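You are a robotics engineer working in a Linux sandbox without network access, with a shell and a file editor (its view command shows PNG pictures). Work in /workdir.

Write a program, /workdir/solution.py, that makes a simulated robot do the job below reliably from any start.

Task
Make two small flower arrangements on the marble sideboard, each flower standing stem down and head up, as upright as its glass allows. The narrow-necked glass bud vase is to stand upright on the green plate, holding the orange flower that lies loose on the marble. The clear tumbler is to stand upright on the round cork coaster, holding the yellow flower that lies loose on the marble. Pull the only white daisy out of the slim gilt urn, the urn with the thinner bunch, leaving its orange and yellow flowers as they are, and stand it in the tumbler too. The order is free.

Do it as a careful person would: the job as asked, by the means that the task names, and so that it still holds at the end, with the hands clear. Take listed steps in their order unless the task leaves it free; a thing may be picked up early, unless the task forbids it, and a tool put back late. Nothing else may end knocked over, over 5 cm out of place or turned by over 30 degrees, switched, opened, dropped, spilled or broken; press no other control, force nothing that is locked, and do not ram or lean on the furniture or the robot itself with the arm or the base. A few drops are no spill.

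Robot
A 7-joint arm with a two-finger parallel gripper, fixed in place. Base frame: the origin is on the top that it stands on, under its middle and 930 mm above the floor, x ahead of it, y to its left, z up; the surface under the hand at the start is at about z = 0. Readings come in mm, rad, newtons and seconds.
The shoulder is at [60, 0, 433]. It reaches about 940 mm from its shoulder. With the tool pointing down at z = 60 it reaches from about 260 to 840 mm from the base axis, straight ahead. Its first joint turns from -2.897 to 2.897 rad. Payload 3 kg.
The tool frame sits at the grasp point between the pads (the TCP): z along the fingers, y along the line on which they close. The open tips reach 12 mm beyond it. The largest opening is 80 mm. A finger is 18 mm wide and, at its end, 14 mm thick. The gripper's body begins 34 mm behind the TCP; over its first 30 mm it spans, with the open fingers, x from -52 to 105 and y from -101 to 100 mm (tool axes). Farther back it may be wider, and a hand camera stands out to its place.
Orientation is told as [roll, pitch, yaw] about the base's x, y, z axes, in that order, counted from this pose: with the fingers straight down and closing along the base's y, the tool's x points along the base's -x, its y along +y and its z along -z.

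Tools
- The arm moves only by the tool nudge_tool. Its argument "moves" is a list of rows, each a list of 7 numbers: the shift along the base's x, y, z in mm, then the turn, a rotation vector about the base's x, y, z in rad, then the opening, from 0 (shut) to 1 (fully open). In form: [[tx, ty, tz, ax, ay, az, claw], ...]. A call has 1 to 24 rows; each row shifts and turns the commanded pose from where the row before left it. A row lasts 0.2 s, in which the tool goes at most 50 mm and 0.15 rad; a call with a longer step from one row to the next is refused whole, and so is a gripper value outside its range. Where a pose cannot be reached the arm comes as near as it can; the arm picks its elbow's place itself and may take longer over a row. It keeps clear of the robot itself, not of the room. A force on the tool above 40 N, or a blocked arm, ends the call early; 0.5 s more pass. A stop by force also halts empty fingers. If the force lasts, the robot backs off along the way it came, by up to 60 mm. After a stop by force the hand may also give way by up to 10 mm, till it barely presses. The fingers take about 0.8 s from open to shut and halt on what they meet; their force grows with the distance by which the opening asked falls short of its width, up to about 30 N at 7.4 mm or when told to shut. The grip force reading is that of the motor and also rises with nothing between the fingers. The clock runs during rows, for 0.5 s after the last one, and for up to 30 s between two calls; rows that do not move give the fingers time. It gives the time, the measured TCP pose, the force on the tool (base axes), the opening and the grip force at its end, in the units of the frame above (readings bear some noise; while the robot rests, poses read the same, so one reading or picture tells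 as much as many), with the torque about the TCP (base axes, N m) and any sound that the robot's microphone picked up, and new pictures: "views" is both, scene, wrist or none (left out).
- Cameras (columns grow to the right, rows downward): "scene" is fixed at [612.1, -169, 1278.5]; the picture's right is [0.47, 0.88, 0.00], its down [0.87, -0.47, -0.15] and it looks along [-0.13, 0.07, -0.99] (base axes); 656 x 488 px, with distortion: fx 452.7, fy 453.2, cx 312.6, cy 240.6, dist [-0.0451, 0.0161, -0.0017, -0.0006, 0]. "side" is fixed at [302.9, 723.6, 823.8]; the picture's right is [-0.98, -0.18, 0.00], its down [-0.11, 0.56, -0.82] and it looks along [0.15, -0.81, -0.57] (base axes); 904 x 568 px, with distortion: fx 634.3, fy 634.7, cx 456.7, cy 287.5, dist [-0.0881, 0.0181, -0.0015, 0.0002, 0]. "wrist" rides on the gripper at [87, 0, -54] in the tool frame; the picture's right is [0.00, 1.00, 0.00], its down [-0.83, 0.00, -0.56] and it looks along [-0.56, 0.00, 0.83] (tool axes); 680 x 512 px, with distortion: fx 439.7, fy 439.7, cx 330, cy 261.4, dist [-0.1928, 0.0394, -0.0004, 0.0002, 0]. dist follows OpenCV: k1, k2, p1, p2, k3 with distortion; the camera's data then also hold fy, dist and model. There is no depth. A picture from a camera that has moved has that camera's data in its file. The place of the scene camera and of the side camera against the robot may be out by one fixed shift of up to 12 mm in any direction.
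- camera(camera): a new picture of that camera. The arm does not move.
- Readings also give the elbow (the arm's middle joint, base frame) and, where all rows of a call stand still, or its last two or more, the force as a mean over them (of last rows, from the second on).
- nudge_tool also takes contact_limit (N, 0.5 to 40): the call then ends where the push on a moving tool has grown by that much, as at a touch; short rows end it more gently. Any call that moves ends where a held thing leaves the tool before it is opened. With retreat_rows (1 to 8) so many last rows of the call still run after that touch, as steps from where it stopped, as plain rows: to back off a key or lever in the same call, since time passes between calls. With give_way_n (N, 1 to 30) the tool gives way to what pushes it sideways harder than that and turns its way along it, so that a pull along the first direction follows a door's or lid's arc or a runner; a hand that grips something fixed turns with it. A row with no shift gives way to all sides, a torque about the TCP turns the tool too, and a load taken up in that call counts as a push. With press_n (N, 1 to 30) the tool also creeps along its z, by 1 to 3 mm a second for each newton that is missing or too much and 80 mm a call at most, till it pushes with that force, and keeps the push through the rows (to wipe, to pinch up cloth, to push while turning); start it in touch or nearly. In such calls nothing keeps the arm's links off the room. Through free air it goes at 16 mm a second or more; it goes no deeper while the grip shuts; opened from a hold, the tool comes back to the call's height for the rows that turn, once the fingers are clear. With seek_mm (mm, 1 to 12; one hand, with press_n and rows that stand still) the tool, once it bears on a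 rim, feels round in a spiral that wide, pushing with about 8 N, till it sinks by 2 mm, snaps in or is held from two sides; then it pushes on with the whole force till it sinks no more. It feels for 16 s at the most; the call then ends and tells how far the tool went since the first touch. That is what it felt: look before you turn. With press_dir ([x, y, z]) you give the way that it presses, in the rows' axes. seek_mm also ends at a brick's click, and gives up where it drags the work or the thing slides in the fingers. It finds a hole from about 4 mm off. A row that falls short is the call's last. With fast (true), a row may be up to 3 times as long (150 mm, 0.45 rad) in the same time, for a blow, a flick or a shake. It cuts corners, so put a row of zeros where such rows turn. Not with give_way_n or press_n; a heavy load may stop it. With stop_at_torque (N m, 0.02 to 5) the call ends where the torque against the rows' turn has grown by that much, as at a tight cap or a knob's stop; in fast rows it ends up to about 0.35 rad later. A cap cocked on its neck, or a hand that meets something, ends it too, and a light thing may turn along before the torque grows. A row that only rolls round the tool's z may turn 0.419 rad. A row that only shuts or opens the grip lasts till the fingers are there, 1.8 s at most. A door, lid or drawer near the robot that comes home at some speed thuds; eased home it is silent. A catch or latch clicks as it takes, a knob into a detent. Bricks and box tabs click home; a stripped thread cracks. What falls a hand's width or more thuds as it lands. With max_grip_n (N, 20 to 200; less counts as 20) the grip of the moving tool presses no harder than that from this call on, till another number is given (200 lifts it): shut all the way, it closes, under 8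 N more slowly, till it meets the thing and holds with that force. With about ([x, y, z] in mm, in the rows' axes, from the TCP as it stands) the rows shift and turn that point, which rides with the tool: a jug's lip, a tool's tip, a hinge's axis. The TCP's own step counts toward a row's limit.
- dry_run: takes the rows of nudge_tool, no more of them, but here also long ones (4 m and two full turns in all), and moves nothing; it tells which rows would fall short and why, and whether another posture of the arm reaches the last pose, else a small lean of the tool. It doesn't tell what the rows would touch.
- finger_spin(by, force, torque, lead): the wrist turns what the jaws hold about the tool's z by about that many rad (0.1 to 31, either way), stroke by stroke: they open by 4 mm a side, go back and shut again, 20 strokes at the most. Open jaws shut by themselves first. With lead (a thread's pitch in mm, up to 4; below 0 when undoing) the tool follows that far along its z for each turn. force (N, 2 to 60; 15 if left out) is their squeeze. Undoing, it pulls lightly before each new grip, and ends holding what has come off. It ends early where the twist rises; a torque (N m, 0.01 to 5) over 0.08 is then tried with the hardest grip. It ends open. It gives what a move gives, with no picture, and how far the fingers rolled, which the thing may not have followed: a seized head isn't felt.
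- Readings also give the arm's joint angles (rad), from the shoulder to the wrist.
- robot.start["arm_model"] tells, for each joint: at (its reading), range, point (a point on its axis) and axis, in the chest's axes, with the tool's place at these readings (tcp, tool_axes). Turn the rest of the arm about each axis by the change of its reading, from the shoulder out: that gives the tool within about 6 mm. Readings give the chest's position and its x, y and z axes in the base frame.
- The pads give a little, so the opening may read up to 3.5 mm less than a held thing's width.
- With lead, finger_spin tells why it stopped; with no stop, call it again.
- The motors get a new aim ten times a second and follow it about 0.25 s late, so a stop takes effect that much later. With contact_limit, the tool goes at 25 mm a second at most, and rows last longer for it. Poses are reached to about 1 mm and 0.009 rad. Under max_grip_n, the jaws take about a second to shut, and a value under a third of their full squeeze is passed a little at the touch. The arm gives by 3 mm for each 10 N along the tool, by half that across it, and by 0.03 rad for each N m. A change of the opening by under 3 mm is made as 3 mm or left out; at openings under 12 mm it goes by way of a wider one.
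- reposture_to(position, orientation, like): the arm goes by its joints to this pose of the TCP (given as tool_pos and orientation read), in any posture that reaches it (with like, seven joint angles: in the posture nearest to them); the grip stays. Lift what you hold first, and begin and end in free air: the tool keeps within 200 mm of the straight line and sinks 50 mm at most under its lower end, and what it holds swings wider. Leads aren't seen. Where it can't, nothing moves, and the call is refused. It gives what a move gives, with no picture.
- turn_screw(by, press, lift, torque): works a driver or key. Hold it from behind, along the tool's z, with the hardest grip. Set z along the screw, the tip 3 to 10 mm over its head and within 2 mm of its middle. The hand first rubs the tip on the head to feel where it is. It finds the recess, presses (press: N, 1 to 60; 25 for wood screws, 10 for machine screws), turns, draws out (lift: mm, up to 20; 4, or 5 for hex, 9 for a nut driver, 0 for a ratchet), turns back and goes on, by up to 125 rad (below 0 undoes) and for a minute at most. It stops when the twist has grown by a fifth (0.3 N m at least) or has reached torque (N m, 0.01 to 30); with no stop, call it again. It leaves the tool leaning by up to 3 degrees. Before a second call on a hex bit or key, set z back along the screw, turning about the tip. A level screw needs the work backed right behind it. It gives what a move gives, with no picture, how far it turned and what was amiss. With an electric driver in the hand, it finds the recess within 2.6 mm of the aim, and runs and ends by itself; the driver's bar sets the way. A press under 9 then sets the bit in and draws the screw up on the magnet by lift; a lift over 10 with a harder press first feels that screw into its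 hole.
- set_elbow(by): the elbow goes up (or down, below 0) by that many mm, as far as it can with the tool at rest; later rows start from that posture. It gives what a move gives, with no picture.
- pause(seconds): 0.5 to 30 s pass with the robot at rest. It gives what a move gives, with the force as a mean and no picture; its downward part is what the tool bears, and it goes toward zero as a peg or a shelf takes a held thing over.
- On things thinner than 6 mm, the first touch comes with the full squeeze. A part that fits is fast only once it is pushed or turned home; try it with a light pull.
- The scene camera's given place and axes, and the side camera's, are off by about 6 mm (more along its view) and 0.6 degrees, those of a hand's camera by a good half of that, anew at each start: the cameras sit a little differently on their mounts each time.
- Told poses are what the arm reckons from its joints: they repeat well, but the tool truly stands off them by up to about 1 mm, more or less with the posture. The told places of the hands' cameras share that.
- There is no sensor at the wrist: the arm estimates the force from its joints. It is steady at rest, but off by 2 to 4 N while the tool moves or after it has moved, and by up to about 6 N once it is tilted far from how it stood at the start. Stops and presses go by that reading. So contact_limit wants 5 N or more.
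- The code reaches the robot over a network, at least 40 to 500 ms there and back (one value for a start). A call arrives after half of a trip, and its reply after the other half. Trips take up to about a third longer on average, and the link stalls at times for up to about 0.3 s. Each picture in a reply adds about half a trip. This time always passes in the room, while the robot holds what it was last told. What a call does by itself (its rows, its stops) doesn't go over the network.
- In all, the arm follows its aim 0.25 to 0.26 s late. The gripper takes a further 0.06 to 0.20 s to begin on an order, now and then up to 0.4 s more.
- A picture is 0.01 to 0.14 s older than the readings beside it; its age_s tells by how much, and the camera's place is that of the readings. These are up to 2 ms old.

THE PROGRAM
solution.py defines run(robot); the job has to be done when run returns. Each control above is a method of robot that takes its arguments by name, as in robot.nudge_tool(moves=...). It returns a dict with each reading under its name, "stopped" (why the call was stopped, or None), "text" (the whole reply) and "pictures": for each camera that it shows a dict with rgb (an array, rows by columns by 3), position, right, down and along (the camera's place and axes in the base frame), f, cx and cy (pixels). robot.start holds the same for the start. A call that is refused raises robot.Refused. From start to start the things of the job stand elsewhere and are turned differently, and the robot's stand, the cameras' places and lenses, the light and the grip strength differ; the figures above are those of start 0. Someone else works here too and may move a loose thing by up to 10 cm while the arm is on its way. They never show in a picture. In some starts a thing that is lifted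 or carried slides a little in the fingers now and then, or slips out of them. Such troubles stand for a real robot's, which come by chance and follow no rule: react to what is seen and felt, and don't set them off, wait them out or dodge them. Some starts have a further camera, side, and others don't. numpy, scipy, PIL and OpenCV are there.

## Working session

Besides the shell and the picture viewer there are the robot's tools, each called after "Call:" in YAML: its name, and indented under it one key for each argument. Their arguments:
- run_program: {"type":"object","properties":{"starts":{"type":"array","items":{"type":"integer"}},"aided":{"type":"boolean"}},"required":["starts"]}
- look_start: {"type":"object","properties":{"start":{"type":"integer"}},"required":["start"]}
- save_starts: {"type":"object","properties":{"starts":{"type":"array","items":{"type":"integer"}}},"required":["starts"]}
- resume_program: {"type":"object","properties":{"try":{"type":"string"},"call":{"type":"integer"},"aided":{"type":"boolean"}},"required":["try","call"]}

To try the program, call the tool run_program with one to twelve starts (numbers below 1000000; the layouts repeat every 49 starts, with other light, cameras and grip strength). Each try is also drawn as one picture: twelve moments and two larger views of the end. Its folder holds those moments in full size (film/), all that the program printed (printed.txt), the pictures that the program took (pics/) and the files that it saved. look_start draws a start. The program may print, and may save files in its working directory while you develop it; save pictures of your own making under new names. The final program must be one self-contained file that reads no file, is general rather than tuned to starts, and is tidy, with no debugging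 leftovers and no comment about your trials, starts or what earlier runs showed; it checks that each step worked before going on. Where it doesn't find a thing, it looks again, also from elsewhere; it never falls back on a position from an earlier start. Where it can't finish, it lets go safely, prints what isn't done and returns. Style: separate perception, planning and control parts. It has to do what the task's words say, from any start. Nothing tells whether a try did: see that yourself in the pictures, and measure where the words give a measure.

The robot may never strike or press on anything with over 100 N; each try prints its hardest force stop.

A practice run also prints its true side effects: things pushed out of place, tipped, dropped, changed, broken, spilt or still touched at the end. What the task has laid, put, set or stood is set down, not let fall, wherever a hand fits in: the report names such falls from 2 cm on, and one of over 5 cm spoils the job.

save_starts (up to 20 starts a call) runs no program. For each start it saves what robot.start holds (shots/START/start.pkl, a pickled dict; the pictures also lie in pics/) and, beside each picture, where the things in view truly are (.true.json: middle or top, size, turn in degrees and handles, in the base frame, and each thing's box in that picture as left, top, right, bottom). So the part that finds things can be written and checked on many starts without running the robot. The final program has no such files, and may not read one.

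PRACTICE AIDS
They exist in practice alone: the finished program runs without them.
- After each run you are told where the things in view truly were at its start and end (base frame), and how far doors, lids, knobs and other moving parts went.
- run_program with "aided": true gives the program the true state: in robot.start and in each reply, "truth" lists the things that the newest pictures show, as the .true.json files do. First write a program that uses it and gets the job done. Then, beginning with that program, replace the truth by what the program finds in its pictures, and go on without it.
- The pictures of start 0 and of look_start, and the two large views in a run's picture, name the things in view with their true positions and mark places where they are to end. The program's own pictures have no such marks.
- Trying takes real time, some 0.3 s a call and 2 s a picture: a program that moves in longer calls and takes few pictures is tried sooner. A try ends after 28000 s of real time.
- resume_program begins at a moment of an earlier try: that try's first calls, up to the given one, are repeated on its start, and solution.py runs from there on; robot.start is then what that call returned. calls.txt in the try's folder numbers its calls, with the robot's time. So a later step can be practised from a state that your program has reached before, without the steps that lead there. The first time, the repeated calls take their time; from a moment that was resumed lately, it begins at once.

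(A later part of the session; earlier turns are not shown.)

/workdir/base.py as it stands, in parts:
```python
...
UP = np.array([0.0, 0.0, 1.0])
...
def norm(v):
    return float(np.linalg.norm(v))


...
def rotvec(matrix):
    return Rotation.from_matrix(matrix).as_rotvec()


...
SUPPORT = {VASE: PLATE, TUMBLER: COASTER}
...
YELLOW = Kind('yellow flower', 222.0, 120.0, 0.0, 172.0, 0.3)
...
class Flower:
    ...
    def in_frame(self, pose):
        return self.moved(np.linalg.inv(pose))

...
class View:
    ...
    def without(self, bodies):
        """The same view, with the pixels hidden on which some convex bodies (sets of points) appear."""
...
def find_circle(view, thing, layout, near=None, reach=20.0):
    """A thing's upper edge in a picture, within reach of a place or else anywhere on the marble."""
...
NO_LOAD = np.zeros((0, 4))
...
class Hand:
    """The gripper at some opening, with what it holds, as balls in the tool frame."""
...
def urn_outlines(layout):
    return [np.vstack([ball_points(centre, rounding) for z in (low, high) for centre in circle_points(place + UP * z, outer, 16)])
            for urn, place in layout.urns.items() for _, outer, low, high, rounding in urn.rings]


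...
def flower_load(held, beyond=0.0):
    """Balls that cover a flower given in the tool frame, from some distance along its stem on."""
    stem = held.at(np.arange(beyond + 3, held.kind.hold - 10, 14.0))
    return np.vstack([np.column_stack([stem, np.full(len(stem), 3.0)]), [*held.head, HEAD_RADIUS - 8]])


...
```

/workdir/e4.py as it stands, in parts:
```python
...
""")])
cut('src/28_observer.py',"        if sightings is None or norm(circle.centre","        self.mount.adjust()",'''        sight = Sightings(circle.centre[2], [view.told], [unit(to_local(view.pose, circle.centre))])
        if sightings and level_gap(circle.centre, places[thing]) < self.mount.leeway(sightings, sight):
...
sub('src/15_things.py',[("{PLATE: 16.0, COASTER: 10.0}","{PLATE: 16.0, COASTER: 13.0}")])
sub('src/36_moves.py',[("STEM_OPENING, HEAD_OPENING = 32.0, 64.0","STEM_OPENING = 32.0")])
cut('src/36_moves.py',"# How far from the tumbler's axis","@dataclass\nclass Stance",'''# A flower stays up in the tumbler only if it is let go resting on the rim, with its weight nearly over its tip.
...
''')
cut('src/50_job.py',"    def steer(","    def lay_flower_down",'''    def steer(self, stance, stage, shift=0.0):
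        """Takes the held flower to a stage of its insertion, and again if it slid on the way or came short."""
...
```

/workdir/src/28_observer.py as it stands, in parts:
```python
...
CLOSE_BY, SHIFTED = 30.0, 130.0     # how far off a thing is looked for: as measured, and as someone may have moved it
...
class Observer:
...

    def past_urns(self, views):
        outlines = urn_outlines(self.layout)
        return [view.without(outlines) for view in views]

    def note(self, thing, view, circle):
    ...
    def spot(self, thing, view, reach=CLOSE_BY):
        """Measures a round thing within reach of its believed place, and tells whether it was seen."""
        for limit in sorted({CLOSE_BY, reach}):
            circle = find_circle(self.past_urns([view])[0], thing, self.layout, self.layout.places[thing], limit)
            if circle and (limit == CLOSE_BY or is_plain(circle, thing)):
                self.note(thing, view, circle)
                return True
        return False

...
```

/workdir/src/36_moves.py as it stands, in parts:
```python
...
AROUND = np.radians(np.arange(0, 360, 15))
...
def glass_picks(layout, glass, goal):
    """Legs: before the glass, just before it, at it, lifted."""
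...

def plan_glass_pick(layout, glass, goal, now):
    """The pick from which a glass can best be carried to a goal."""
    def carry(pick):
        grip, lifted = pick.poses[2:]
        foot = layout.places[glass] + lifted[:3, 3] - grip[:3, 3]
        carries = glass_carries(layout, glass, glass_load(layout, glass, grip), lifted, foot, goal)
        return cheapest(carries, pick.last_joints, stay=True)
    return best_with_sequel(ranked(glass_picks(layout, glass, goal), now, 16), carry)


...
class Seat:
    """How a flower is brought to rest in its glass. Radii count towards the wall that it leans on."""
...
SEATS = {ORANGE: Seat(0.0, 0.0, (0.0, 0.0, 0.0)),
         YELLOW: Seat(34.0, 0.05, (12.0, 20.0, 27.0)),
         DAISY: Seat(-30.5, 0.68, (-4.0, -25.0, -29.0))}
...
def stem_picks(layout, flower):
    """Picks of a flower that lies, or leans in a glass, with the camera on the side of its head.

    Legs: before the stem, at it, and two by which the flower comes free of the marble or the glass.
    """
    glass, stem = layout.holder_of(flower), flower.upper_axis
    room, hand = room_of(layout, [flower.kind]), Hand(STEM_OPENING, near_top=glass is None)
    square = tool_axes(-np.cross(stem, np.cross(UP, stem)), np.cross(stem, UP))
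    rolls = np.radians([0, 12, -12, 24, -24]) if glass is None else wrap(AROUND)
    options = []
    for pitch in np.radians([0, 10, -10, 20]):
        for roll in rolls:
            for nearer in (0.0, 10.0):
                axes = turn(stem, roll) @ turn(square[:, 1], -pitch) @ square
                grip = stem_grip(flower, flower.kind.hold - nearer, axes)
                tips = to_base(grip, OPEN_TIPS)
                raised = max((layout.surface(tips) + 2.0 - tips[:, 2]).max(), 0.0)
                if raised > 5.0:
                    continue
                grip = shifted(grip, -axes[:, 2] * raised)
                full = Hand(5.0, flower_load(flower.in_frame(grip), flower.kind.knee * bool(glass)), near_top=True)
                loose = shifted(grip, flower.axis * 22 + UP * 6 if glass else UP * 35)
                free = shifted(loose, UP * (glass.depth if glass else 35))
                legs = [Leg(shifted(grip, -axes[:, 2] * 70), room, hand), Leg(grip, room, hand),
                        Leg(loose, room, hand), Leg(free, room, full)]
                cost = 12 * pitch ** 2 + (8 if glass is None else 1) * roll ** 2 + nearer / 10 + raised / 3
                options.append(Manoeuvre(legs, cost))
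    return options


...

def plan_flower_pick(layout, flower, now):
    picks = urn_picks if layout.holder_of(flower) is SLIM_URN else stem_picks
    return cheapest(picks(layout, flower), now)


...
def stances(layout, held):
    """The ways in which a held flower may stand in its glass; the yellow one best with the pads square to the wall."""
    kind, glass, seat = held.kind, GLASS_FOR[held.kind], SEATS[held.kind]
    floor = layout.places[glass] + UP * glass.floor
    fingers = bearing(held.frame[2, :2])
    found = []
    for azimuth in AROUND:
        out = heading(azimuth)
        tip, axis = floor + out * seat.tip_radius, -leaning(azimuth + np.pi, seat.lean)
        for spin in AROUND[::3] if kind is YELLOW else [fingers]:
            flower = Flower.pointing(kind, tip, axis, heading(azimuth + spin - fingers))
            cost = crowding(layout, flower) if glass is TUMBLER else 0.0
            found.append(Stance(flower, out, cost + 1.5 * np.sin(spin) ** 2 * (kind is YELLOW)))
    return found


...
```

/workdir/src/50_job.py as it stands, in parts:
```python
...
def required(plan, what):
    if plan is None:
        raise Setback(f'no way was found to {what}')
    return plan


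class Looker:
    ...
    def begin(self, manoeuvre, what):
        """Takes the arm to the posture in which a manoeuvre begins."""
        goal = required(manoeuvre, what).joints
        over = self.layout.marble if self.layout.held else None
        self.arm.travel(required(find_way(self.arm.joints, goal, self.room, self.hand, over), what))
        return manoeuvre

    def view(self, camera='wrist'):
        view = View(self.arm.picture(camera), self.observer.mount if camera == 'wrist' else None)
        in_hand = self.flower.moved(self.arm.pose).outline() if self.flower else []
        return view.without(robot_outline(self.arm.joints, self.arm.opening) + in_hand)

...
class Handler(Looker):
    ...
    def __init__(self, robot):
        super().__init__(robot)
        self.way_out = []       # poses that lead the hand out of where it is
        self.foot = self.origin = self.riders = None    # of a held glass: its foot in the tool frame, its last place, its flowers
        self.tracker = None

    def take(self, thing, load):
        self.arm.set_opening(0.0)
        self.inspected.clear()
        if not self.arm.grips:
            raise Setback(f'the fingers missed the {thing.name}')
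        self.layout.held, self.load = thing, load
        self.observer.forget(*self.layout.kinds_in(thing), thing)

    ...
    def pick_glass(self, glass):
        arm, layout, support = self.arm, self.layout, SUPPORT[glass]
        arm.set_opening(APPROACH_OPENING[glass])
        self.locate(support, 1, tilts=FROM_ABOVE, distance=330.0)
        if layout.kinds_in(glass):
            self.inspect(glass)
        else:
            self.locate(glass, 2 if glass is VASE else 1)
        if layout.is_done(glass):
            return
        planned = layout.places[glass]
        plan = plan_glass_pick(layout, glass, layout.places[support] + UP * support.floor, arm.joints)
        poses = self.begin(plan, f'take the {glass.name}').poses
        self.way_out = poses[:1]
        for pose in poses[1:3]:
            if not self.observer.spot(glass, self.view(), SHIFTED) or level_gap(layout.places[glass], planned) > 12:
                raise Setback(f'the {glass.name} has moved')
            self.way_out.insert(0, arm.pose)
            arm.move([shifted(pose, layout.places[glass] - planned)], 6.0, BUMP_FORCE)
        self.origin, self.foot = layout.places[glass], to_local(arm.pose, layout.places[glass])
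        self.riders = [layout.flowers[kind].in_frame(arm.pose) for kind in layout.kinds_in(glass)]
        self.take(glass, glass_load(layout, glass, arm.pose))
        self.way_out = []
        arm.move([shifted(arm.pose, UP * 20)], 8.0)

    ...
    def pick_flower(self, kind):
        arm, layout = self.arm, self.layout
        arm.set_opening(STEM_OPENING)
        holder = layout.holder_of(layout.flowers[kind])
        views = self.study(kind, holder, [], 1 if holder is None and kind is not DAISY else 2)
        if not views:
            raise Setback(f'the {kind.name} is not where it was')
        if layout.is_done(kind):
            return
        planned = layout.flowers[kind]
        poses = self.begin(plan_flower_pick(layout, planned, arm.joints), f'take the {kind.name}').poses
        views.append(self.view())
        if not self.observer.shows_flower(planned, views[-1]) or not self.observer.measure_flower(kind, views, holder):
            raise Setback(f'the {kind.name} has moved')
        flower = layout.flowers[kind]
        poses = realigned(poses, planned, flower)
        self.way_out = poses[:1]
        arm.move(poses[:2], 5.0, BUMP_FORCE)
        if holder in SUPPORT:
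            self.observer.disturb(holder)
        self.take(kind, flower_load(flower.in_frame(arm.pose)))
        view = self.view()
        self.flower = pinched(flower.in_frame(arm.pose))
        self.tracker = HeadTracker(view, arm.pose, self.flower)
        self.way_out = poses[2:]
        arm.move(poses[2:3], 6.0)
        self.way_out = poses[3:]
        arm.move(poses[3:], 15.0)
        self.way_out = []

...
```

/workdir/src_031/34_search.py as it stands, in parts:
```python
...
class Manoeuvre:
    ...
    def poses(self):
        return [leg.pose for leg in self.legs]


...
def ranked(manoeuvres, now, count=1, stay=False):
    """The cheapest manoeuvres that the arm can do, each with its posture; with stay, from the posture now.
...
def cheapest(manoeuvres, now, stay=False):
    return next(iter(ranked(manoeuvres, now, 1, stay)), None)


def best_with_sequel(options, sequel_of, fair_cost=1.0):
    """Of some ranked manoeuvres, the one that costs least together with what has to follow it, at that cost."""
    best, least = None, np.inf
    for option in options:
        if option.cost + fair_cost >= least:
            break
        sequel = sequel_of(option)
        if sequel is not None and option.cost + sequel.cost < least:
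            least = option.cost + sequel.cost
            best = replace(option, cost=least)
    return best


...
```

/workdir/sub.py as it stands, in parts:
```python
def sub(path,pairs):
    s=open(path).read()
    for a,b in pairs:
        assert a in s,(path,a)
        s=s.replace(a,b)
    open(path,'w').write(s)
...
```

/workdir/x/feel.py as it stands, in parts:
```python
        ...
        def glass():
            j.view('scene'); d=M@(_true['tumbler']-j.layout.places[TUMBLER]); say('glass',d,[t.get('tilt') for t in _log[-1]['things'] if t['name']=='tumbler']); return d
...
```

View /workdir/o.png

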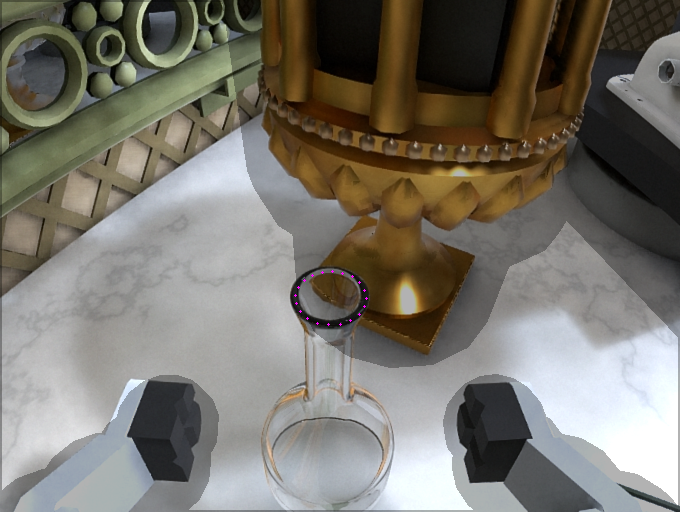

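```bash
cd /workdir && cat > e.py <<'EOF'
from sub import *
sub('src/28_observer.py',[
('''    def past_urns(self, views):
        outlines = urn_outlines(self.layout)
        return [view.without(outlines) for view in views]
''','''    def past_urns(self, views, up_to=np.inf):
        """Some views without the parts of the urns that are up to so far from the camera."""
        outlines = urn_outlines(self.layout)
        return [view.without([body for body in outlines if norm(body.mean(axis=0) - view.eye) < up_to]) for view in views]
'''),
('''        for limit in sorted({CLOSE_BY, reach}):
            circle = find_circle(self.past_urns([view])[0], thing, self.layout, self.layout.places[thing], limit)
''','''        place = self.layout.places[thing]
        for limit in sorted({CLOSE_BY, reach}):
            before = norm(place + UP * thing.height - view.eye) if limit == CLOSE_BY and thing in SUPPORT else np.inf
            circle = find_circle(self.past_urns([view], before)[0], thing, self.layout, place, limit)
''')])
sub('src/34_search.py',[
('''def best_with_sequel(''','''def shunning(manoeuvres, failed):
    """Makes those manoeuvres dearer that begin near some poses from which a try has failed."""
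    for manoeuvre in manoeuvres:
        for pose in failed:
            change = np.linalg.inv(pose) @ manoeuvre.legs[0].pose
            manoeuvre.cost += 2 * max(1 - norm(rotvec(change[:3, :3])) / 0.7, 0) * (norm(change[:3, 3]) < 45)
    return manoeuvres


def best_with_sequel(''')])
sub('src/36_moves.py',[
('def plan_glass_pick(layout, glass, goal, now):','def plan_glass_pick(layout, glass, goal, now, failed=()):'),
('ranked(glass_picks(layout, glass, goal), now, 16)','ranked(shunning(glass_picks(layout, glass, goal), failed), now, 16)'),
('def plan_flower_pick(layout, flower, now):','def plan_flower_pick(layout, flower, now, failed=()):'),
('cheapest(picks(layout, flower), now)','cheapest(shunning(picks(layout, flower), failed), now)'),
('full = Hand(5.0, flower_load(flower.in_frame(grip), flower.kind.knee * bool(glass)), near_top=True)','full = Hand(5.0, NO_LOAD if glass else flower_load(flower.in_frame(grip)), near_top=True)'),
('YELLOW: Seat(34.0, 0.05,','YELLOW: Seat(33.7, 0.055,'),
('for spin in AROUND[::3] if kind is YELLOW else [fingers]:','for spin in np.radians([0, 15, -15, 40, -40, 180, 165, -165, 140, -140]) if kind is YELLOW else [fingers]:'),
('cost + 1.5 * np.sin(spin) ** 2','cost + 14 * np.sin(spin) ** 2'),
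])
sub('src/50_job.py',[
("""        self.way_out = []       # poses that lead the hand out of where it is
""","""        self.way_out = []       # poses that lead the hand out of where it is
        self.failed = []        # the first poses of the picks that have come to nothing since the last good one
"""),
("""        self.layout.held, self.load = thing, load
""","""        self.layout.held, self.load, self.failed = thing, load, []
"""),
("support.floor, arm.joints)\n        poses = self.begin(plan, f'take the {glass.name}').poses","support.floor, arm.joints, self.failed)\n        poses = self.begin_pick(plan, glass)"),
("poses = self.begin(plan_flower_pick(layout, planned, arm.joints), f'take the {kind.name}').poses","poses = self.begin_pick(plan_flower_pick(layout, planned, arm.joints, self.failed), kind)"),
("""    def take(self, thing, load):""","""    def begin_pick(self, plan, thing):
        what = f'take the {thing.name}'
        self.failed.append(required(plan, what).poses[0])
        return self.begin(plan, what).poses

    def take(self, thing, load):"""),
])
EOF
python3 e.py && ./build.sh && python3 t26.py | tail -1 | cut -c1-100; cat t18.py
```

```text
       [   0. ,    0. ,    0. ,    1. ]]), room=<base.Room object at 0x7f37386e25d0>, hand=<base.Han
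from ds import *
import sys
L=lg.read('runs/027_start0'); HD=B.Flower(B.DAISY,[e for e in L if e['held']=='white daisy' and e['flower'] is not None][2]['flower'])
now=[e for e in L if e['held']=='white daisy'][2]['joints']
def done_layout(i):
    lay=true_layout(B,i)[0]
    for g,s in B.SUPPORT.items(): lay.places[g]=lay.places[s]+B.UP*s.floor
    lay.flowers.pop(B.DAISY,None); return lay
if __name__=='__main__':
  for i in eval(sys.argv[1]):
    lay=done_layout(i); c=lay.places[B.TUMBLER]; a0=B.bearing(c); t=time.time(); D=lambda v: np.degrees(B.wrap(B.bearing(v)-a0))
    p=B.plan_insertion(lay,HD,now); s=f'{i} r {np.hypot(*c[:2]):.0f} t {time.time()-t:.1f} '
    if p:
        s+='D %.1f az %.0f '%(p.cost,D(p.note.out)); lay.flowers[B.DAISY]=p.note.flower
        k=B.plan_flower_pick(lay,lay.flowers[B.YELLOW],now); s+='pick %s '%(k and round(k.cost,1)); lay.flowers.pop(B.YELLOW)
        q=B.plan_insertion(lay,B.AS_PICKED,p.joints)
        if q:
            s+='Y %.1f az %.0f fing %.0f '%(q.cost,D(q.note.out),np.degrees(B.wrap(B.bearing(q.poses[-1][:3,2])-B.bearing(q.note.out)))); lay.flowers[B.YELLOW]=q.note.flower
        else: s+='Y NONE '
        k=B.plan_flower_pick(lay,lay.flowers[B.ORANGE],now); s+='pick %s '%(k and round(k.cost,1)); lay.flowers.pop(B.ORANGE)
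        o=B.plan_insertion(lay,B.Flower(B.ORANGE,B.AS_PICKED.frame),now); s+='O %s'%(o and round(o.cost,1))
    else: s+='D NONE'
    print(s,flush=True)
```

```bash
cd /workdir && export OMP_NUM_THREADS=1 && (python3 t18.py "range(0,25)" > f1.txt & python3 t18.py "range(25,49)" > f2.txt; wait); cat f1.txt f2.txt
```

```text
0 r 678 t 5.0 D 0.9 az -107 pick 0.4 Y 1.5 az 148 fing -180 pick 0.5 O 1.1
1 r 730 t 3.1 D 0.8 az -116 pick 0.3 Y 1.5 az 154 fing -180 pick 0.2 O 1.0
2 r 722 t 2.2 D 0.5 az -150 pick 0.4 Y 1.3 az 135 fing -180 pick 0.2 O 1.0
3 r 529 t 1.1 D 0.6 az 11 pick 3.1 Y 1.3 az 131 fing 180 pick 0.8 O 1.4
4 r 840 t 2.6 D 6.0 az -122 pick 3.1 Y 10.9 az 178 fing 165 pick 0.8 O 1.0
5 r 658 t 2.4 D 0.7 az -100 pick 0.4 Y 1.3 az 140 fing -180 pick 0.2 O 1.0
6 r 666 t 0.3 D 0.3 az -111 pick 0.4 Y 0.8 az 129 fing 180 pick 0.2 O 1.0
7 r 701 t 3.6 D 0.4 az -133 pick 0.4 Y 0.3 az 122 fing 180 pick 0.2 O 1.0
8 r 724 t 2.5 D 0.4 az -134 pick 0.4 Y 0.6 az 136 fing 180 pick 0.2 O 1.0
9 r 698 t 4.3 D 0.8 az -106 pick 0.4 Y 1.5 az 149 fing -180 pick 0.2 O 1.0
10 r 698 t 4.3 D 0.8 az -108 pick 0.4 Y 1.6 az -33 fing 0 pick 0.2 O 1.0
11 r 726 t 2.2 D 0.7 az -116 pick 0.4 Y 0.9 az 154 fing -180 pick 0.3 O 0.9
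12 r 612 t 1.1 D 0.4 az -109 pick 0.4 Y 0.5 az 131 fing 180 pick 0.2 O 1.0
13 r 640 t 4.0 D 0.6 az -129 pick 3.1 Y 1.4 az 141 fing 180 pick 0.8 O 1.3
14 r 744 t 3.6 D 1.1 az -106 pick 0.4 Y 1.5 az 164 fing 180 pick 0.2 O 0.9
15 r 711 t 2.3 D 0.5 az -133 pick 0.4 Y 0.4 az 122 fing 180 pick 0.2 O 1.0
16 r 810 t 1.9 D 0.9 az -123 pick 0.4 Y 1.1 az 162 fing 180 pick 0.2 O 1.0
17 r 747 t 2.4 D 0.3 az -135 pick 0.3 Y 0.6 az 135 fing 180 pick 0.2 O 1.0
18 r 721 t 1.7 D 0.5 az -131 pick 0.4 Y 1.1 az 139 fing -180 pick 0.2 O 1.0
19 r 730 t 2.4 D 0.5 az -109 pick 0.4 Y 1.2 az 131 fing -180 pick 0.2 O 1.0
20 r 673 t 0.3 D 0.3 az -129 pick 0.4 Y 0.3 az 126 fing 180 pick 0.2 O 1.0
21 r 597 t 0.3 D 0.4 az -175 pick 0.8 Y 0.4 az 95 fing -180 pick 1.7 O 3.5
22 r 783 t 11.3 D 2.3 az -91 pick 0.4 Y 4.1 az -16 fing 0 pick 0.2 O 1.0
23 r 683 t 0.8 D 0.5 az -101 pick 0.4 Y 1.1 az 154 fing -180 pick 0.2 O 0.9
24 r 664 t 6.4 D 1.6 az -96 pick 0.4 Y 2.7 az 159 fing 180 pick 2.5 O 0.9
25 r 613 t 1.1 D 0.5 az -104 pick 3.1 Y 0.6 az 136 fing 180 pick 0.8 O 1.5
26 r 662 t 1.9 D 0.4 az -107 pick 0.4 Y 0.7 az 118 fing 180 pick 0.2 O 1.0
27 r 719 t 2.8 D 0.6 az -120 pick 0.4 Y 1.0 az 135 fing -180 pick 0.2 O 1.0
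28 r 699 t 4.4 D 1.0 az -106 pick 0.4 Y 1.6 az -31 fing 0 pick 0.2 O 1.0
29 r 713 t 2.2 D 0.6 az -116 pick 0.4 Y 0.9 az 154 fing -180 pick 0.2 O 0.9
30 r 723 t 1.9 D 0.9 az -116 pick 0.4 Y 1.2 az 154 fing -180 pick 0.2 O 0.9
31 r 721 t 2.2 D 0.4 az -150 pick 0.4 Y 0.3 az 120 fing 180 pick 0.2 O 1.0
32 r 621 t 5.4 D 1.1 az -118 pick 0.4 Y 1.8 az 152 fing -180 pick 0.2 O 0.9
33 r 644 t 5.9 D 0.6 az -103 pick 3.1 Y 0.9 az 137 fing 180 pick 0.8 O 1.4
34 r 608 t 9.7 D 1.3 az -118 pick 3.1 Y 2.2 az -43 fing 0 pick 0.8 O 1.3
35 r 706 t 2.4 D 0.8 az -116 pick 0.4 Y 1.0 az 154 fing -180 pick 0.2 O 0.9
36 r 697 t 1.3 D 0.5 az -116 pick 0.4 Y 0.4 az 124 fing 180 pick 0.2 O 1.0
37 r 698 t 1.9 D 0.5 az -119 pick 0.4 Y 1.5 az 151 fing -180 pick 0.2 O 1.0
38 r 711 t 2.9 D 0.5 az -178 pick 0.4 Y 0.6 az 107 fing -180 pick 0.2 O 1.0
39 r 711 t 2.1 D 0.5 az -118 pick 0.4 Y 1.2 az 152 fing -180 pick 0.2 O 0.9
40 r 633 t 2.3 D 0.6 az -128 pick 3.1 Y 0.7 az 112 fing -180 pick 0.8 O 1.6
41 r 616 t 1.1 D 0.7 az 7 pick 0.4 Y 1.1 az 112 fing -180 pick 0.2 O 1.0
42 r 590 t 13.0 D 2.4 az -102 pick 3.1 Y 4.5 az -27 fing 0 pick 0.8 O 1.3
43 r 719 t 5.0 D 1.1 az -106 pick 0.3 Y 1.9 az -31 fing 0 pick 0.2 O 1.0
44 r 742 t 2.8 D 0.8 az -116 pick 0.4 Y 1.0 az 154 fing -180 pick 0.2 O 0.9
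45 r 689 t 0.5 D 0.2 az -120 pick 0.3 Y 0.3 az 120 fing 180 pick 0.2 O 1.0
46 r 707 t 4.3 D 0.8 az -105 pick 0.4 Y 1.3 az 150 fing -180 pick 0.2 O 1.0
47 r 619 t 0.8 D 0.5 az -80 pick 2.9 Y 0.7 az 145 fing 180 pick 0.4 O 1.2
48 r 714 t 0.3 D 0.3 az -135 pick 2.9 Y 0.8 az 135 fing -180 pick 0.3 O 1.1
```

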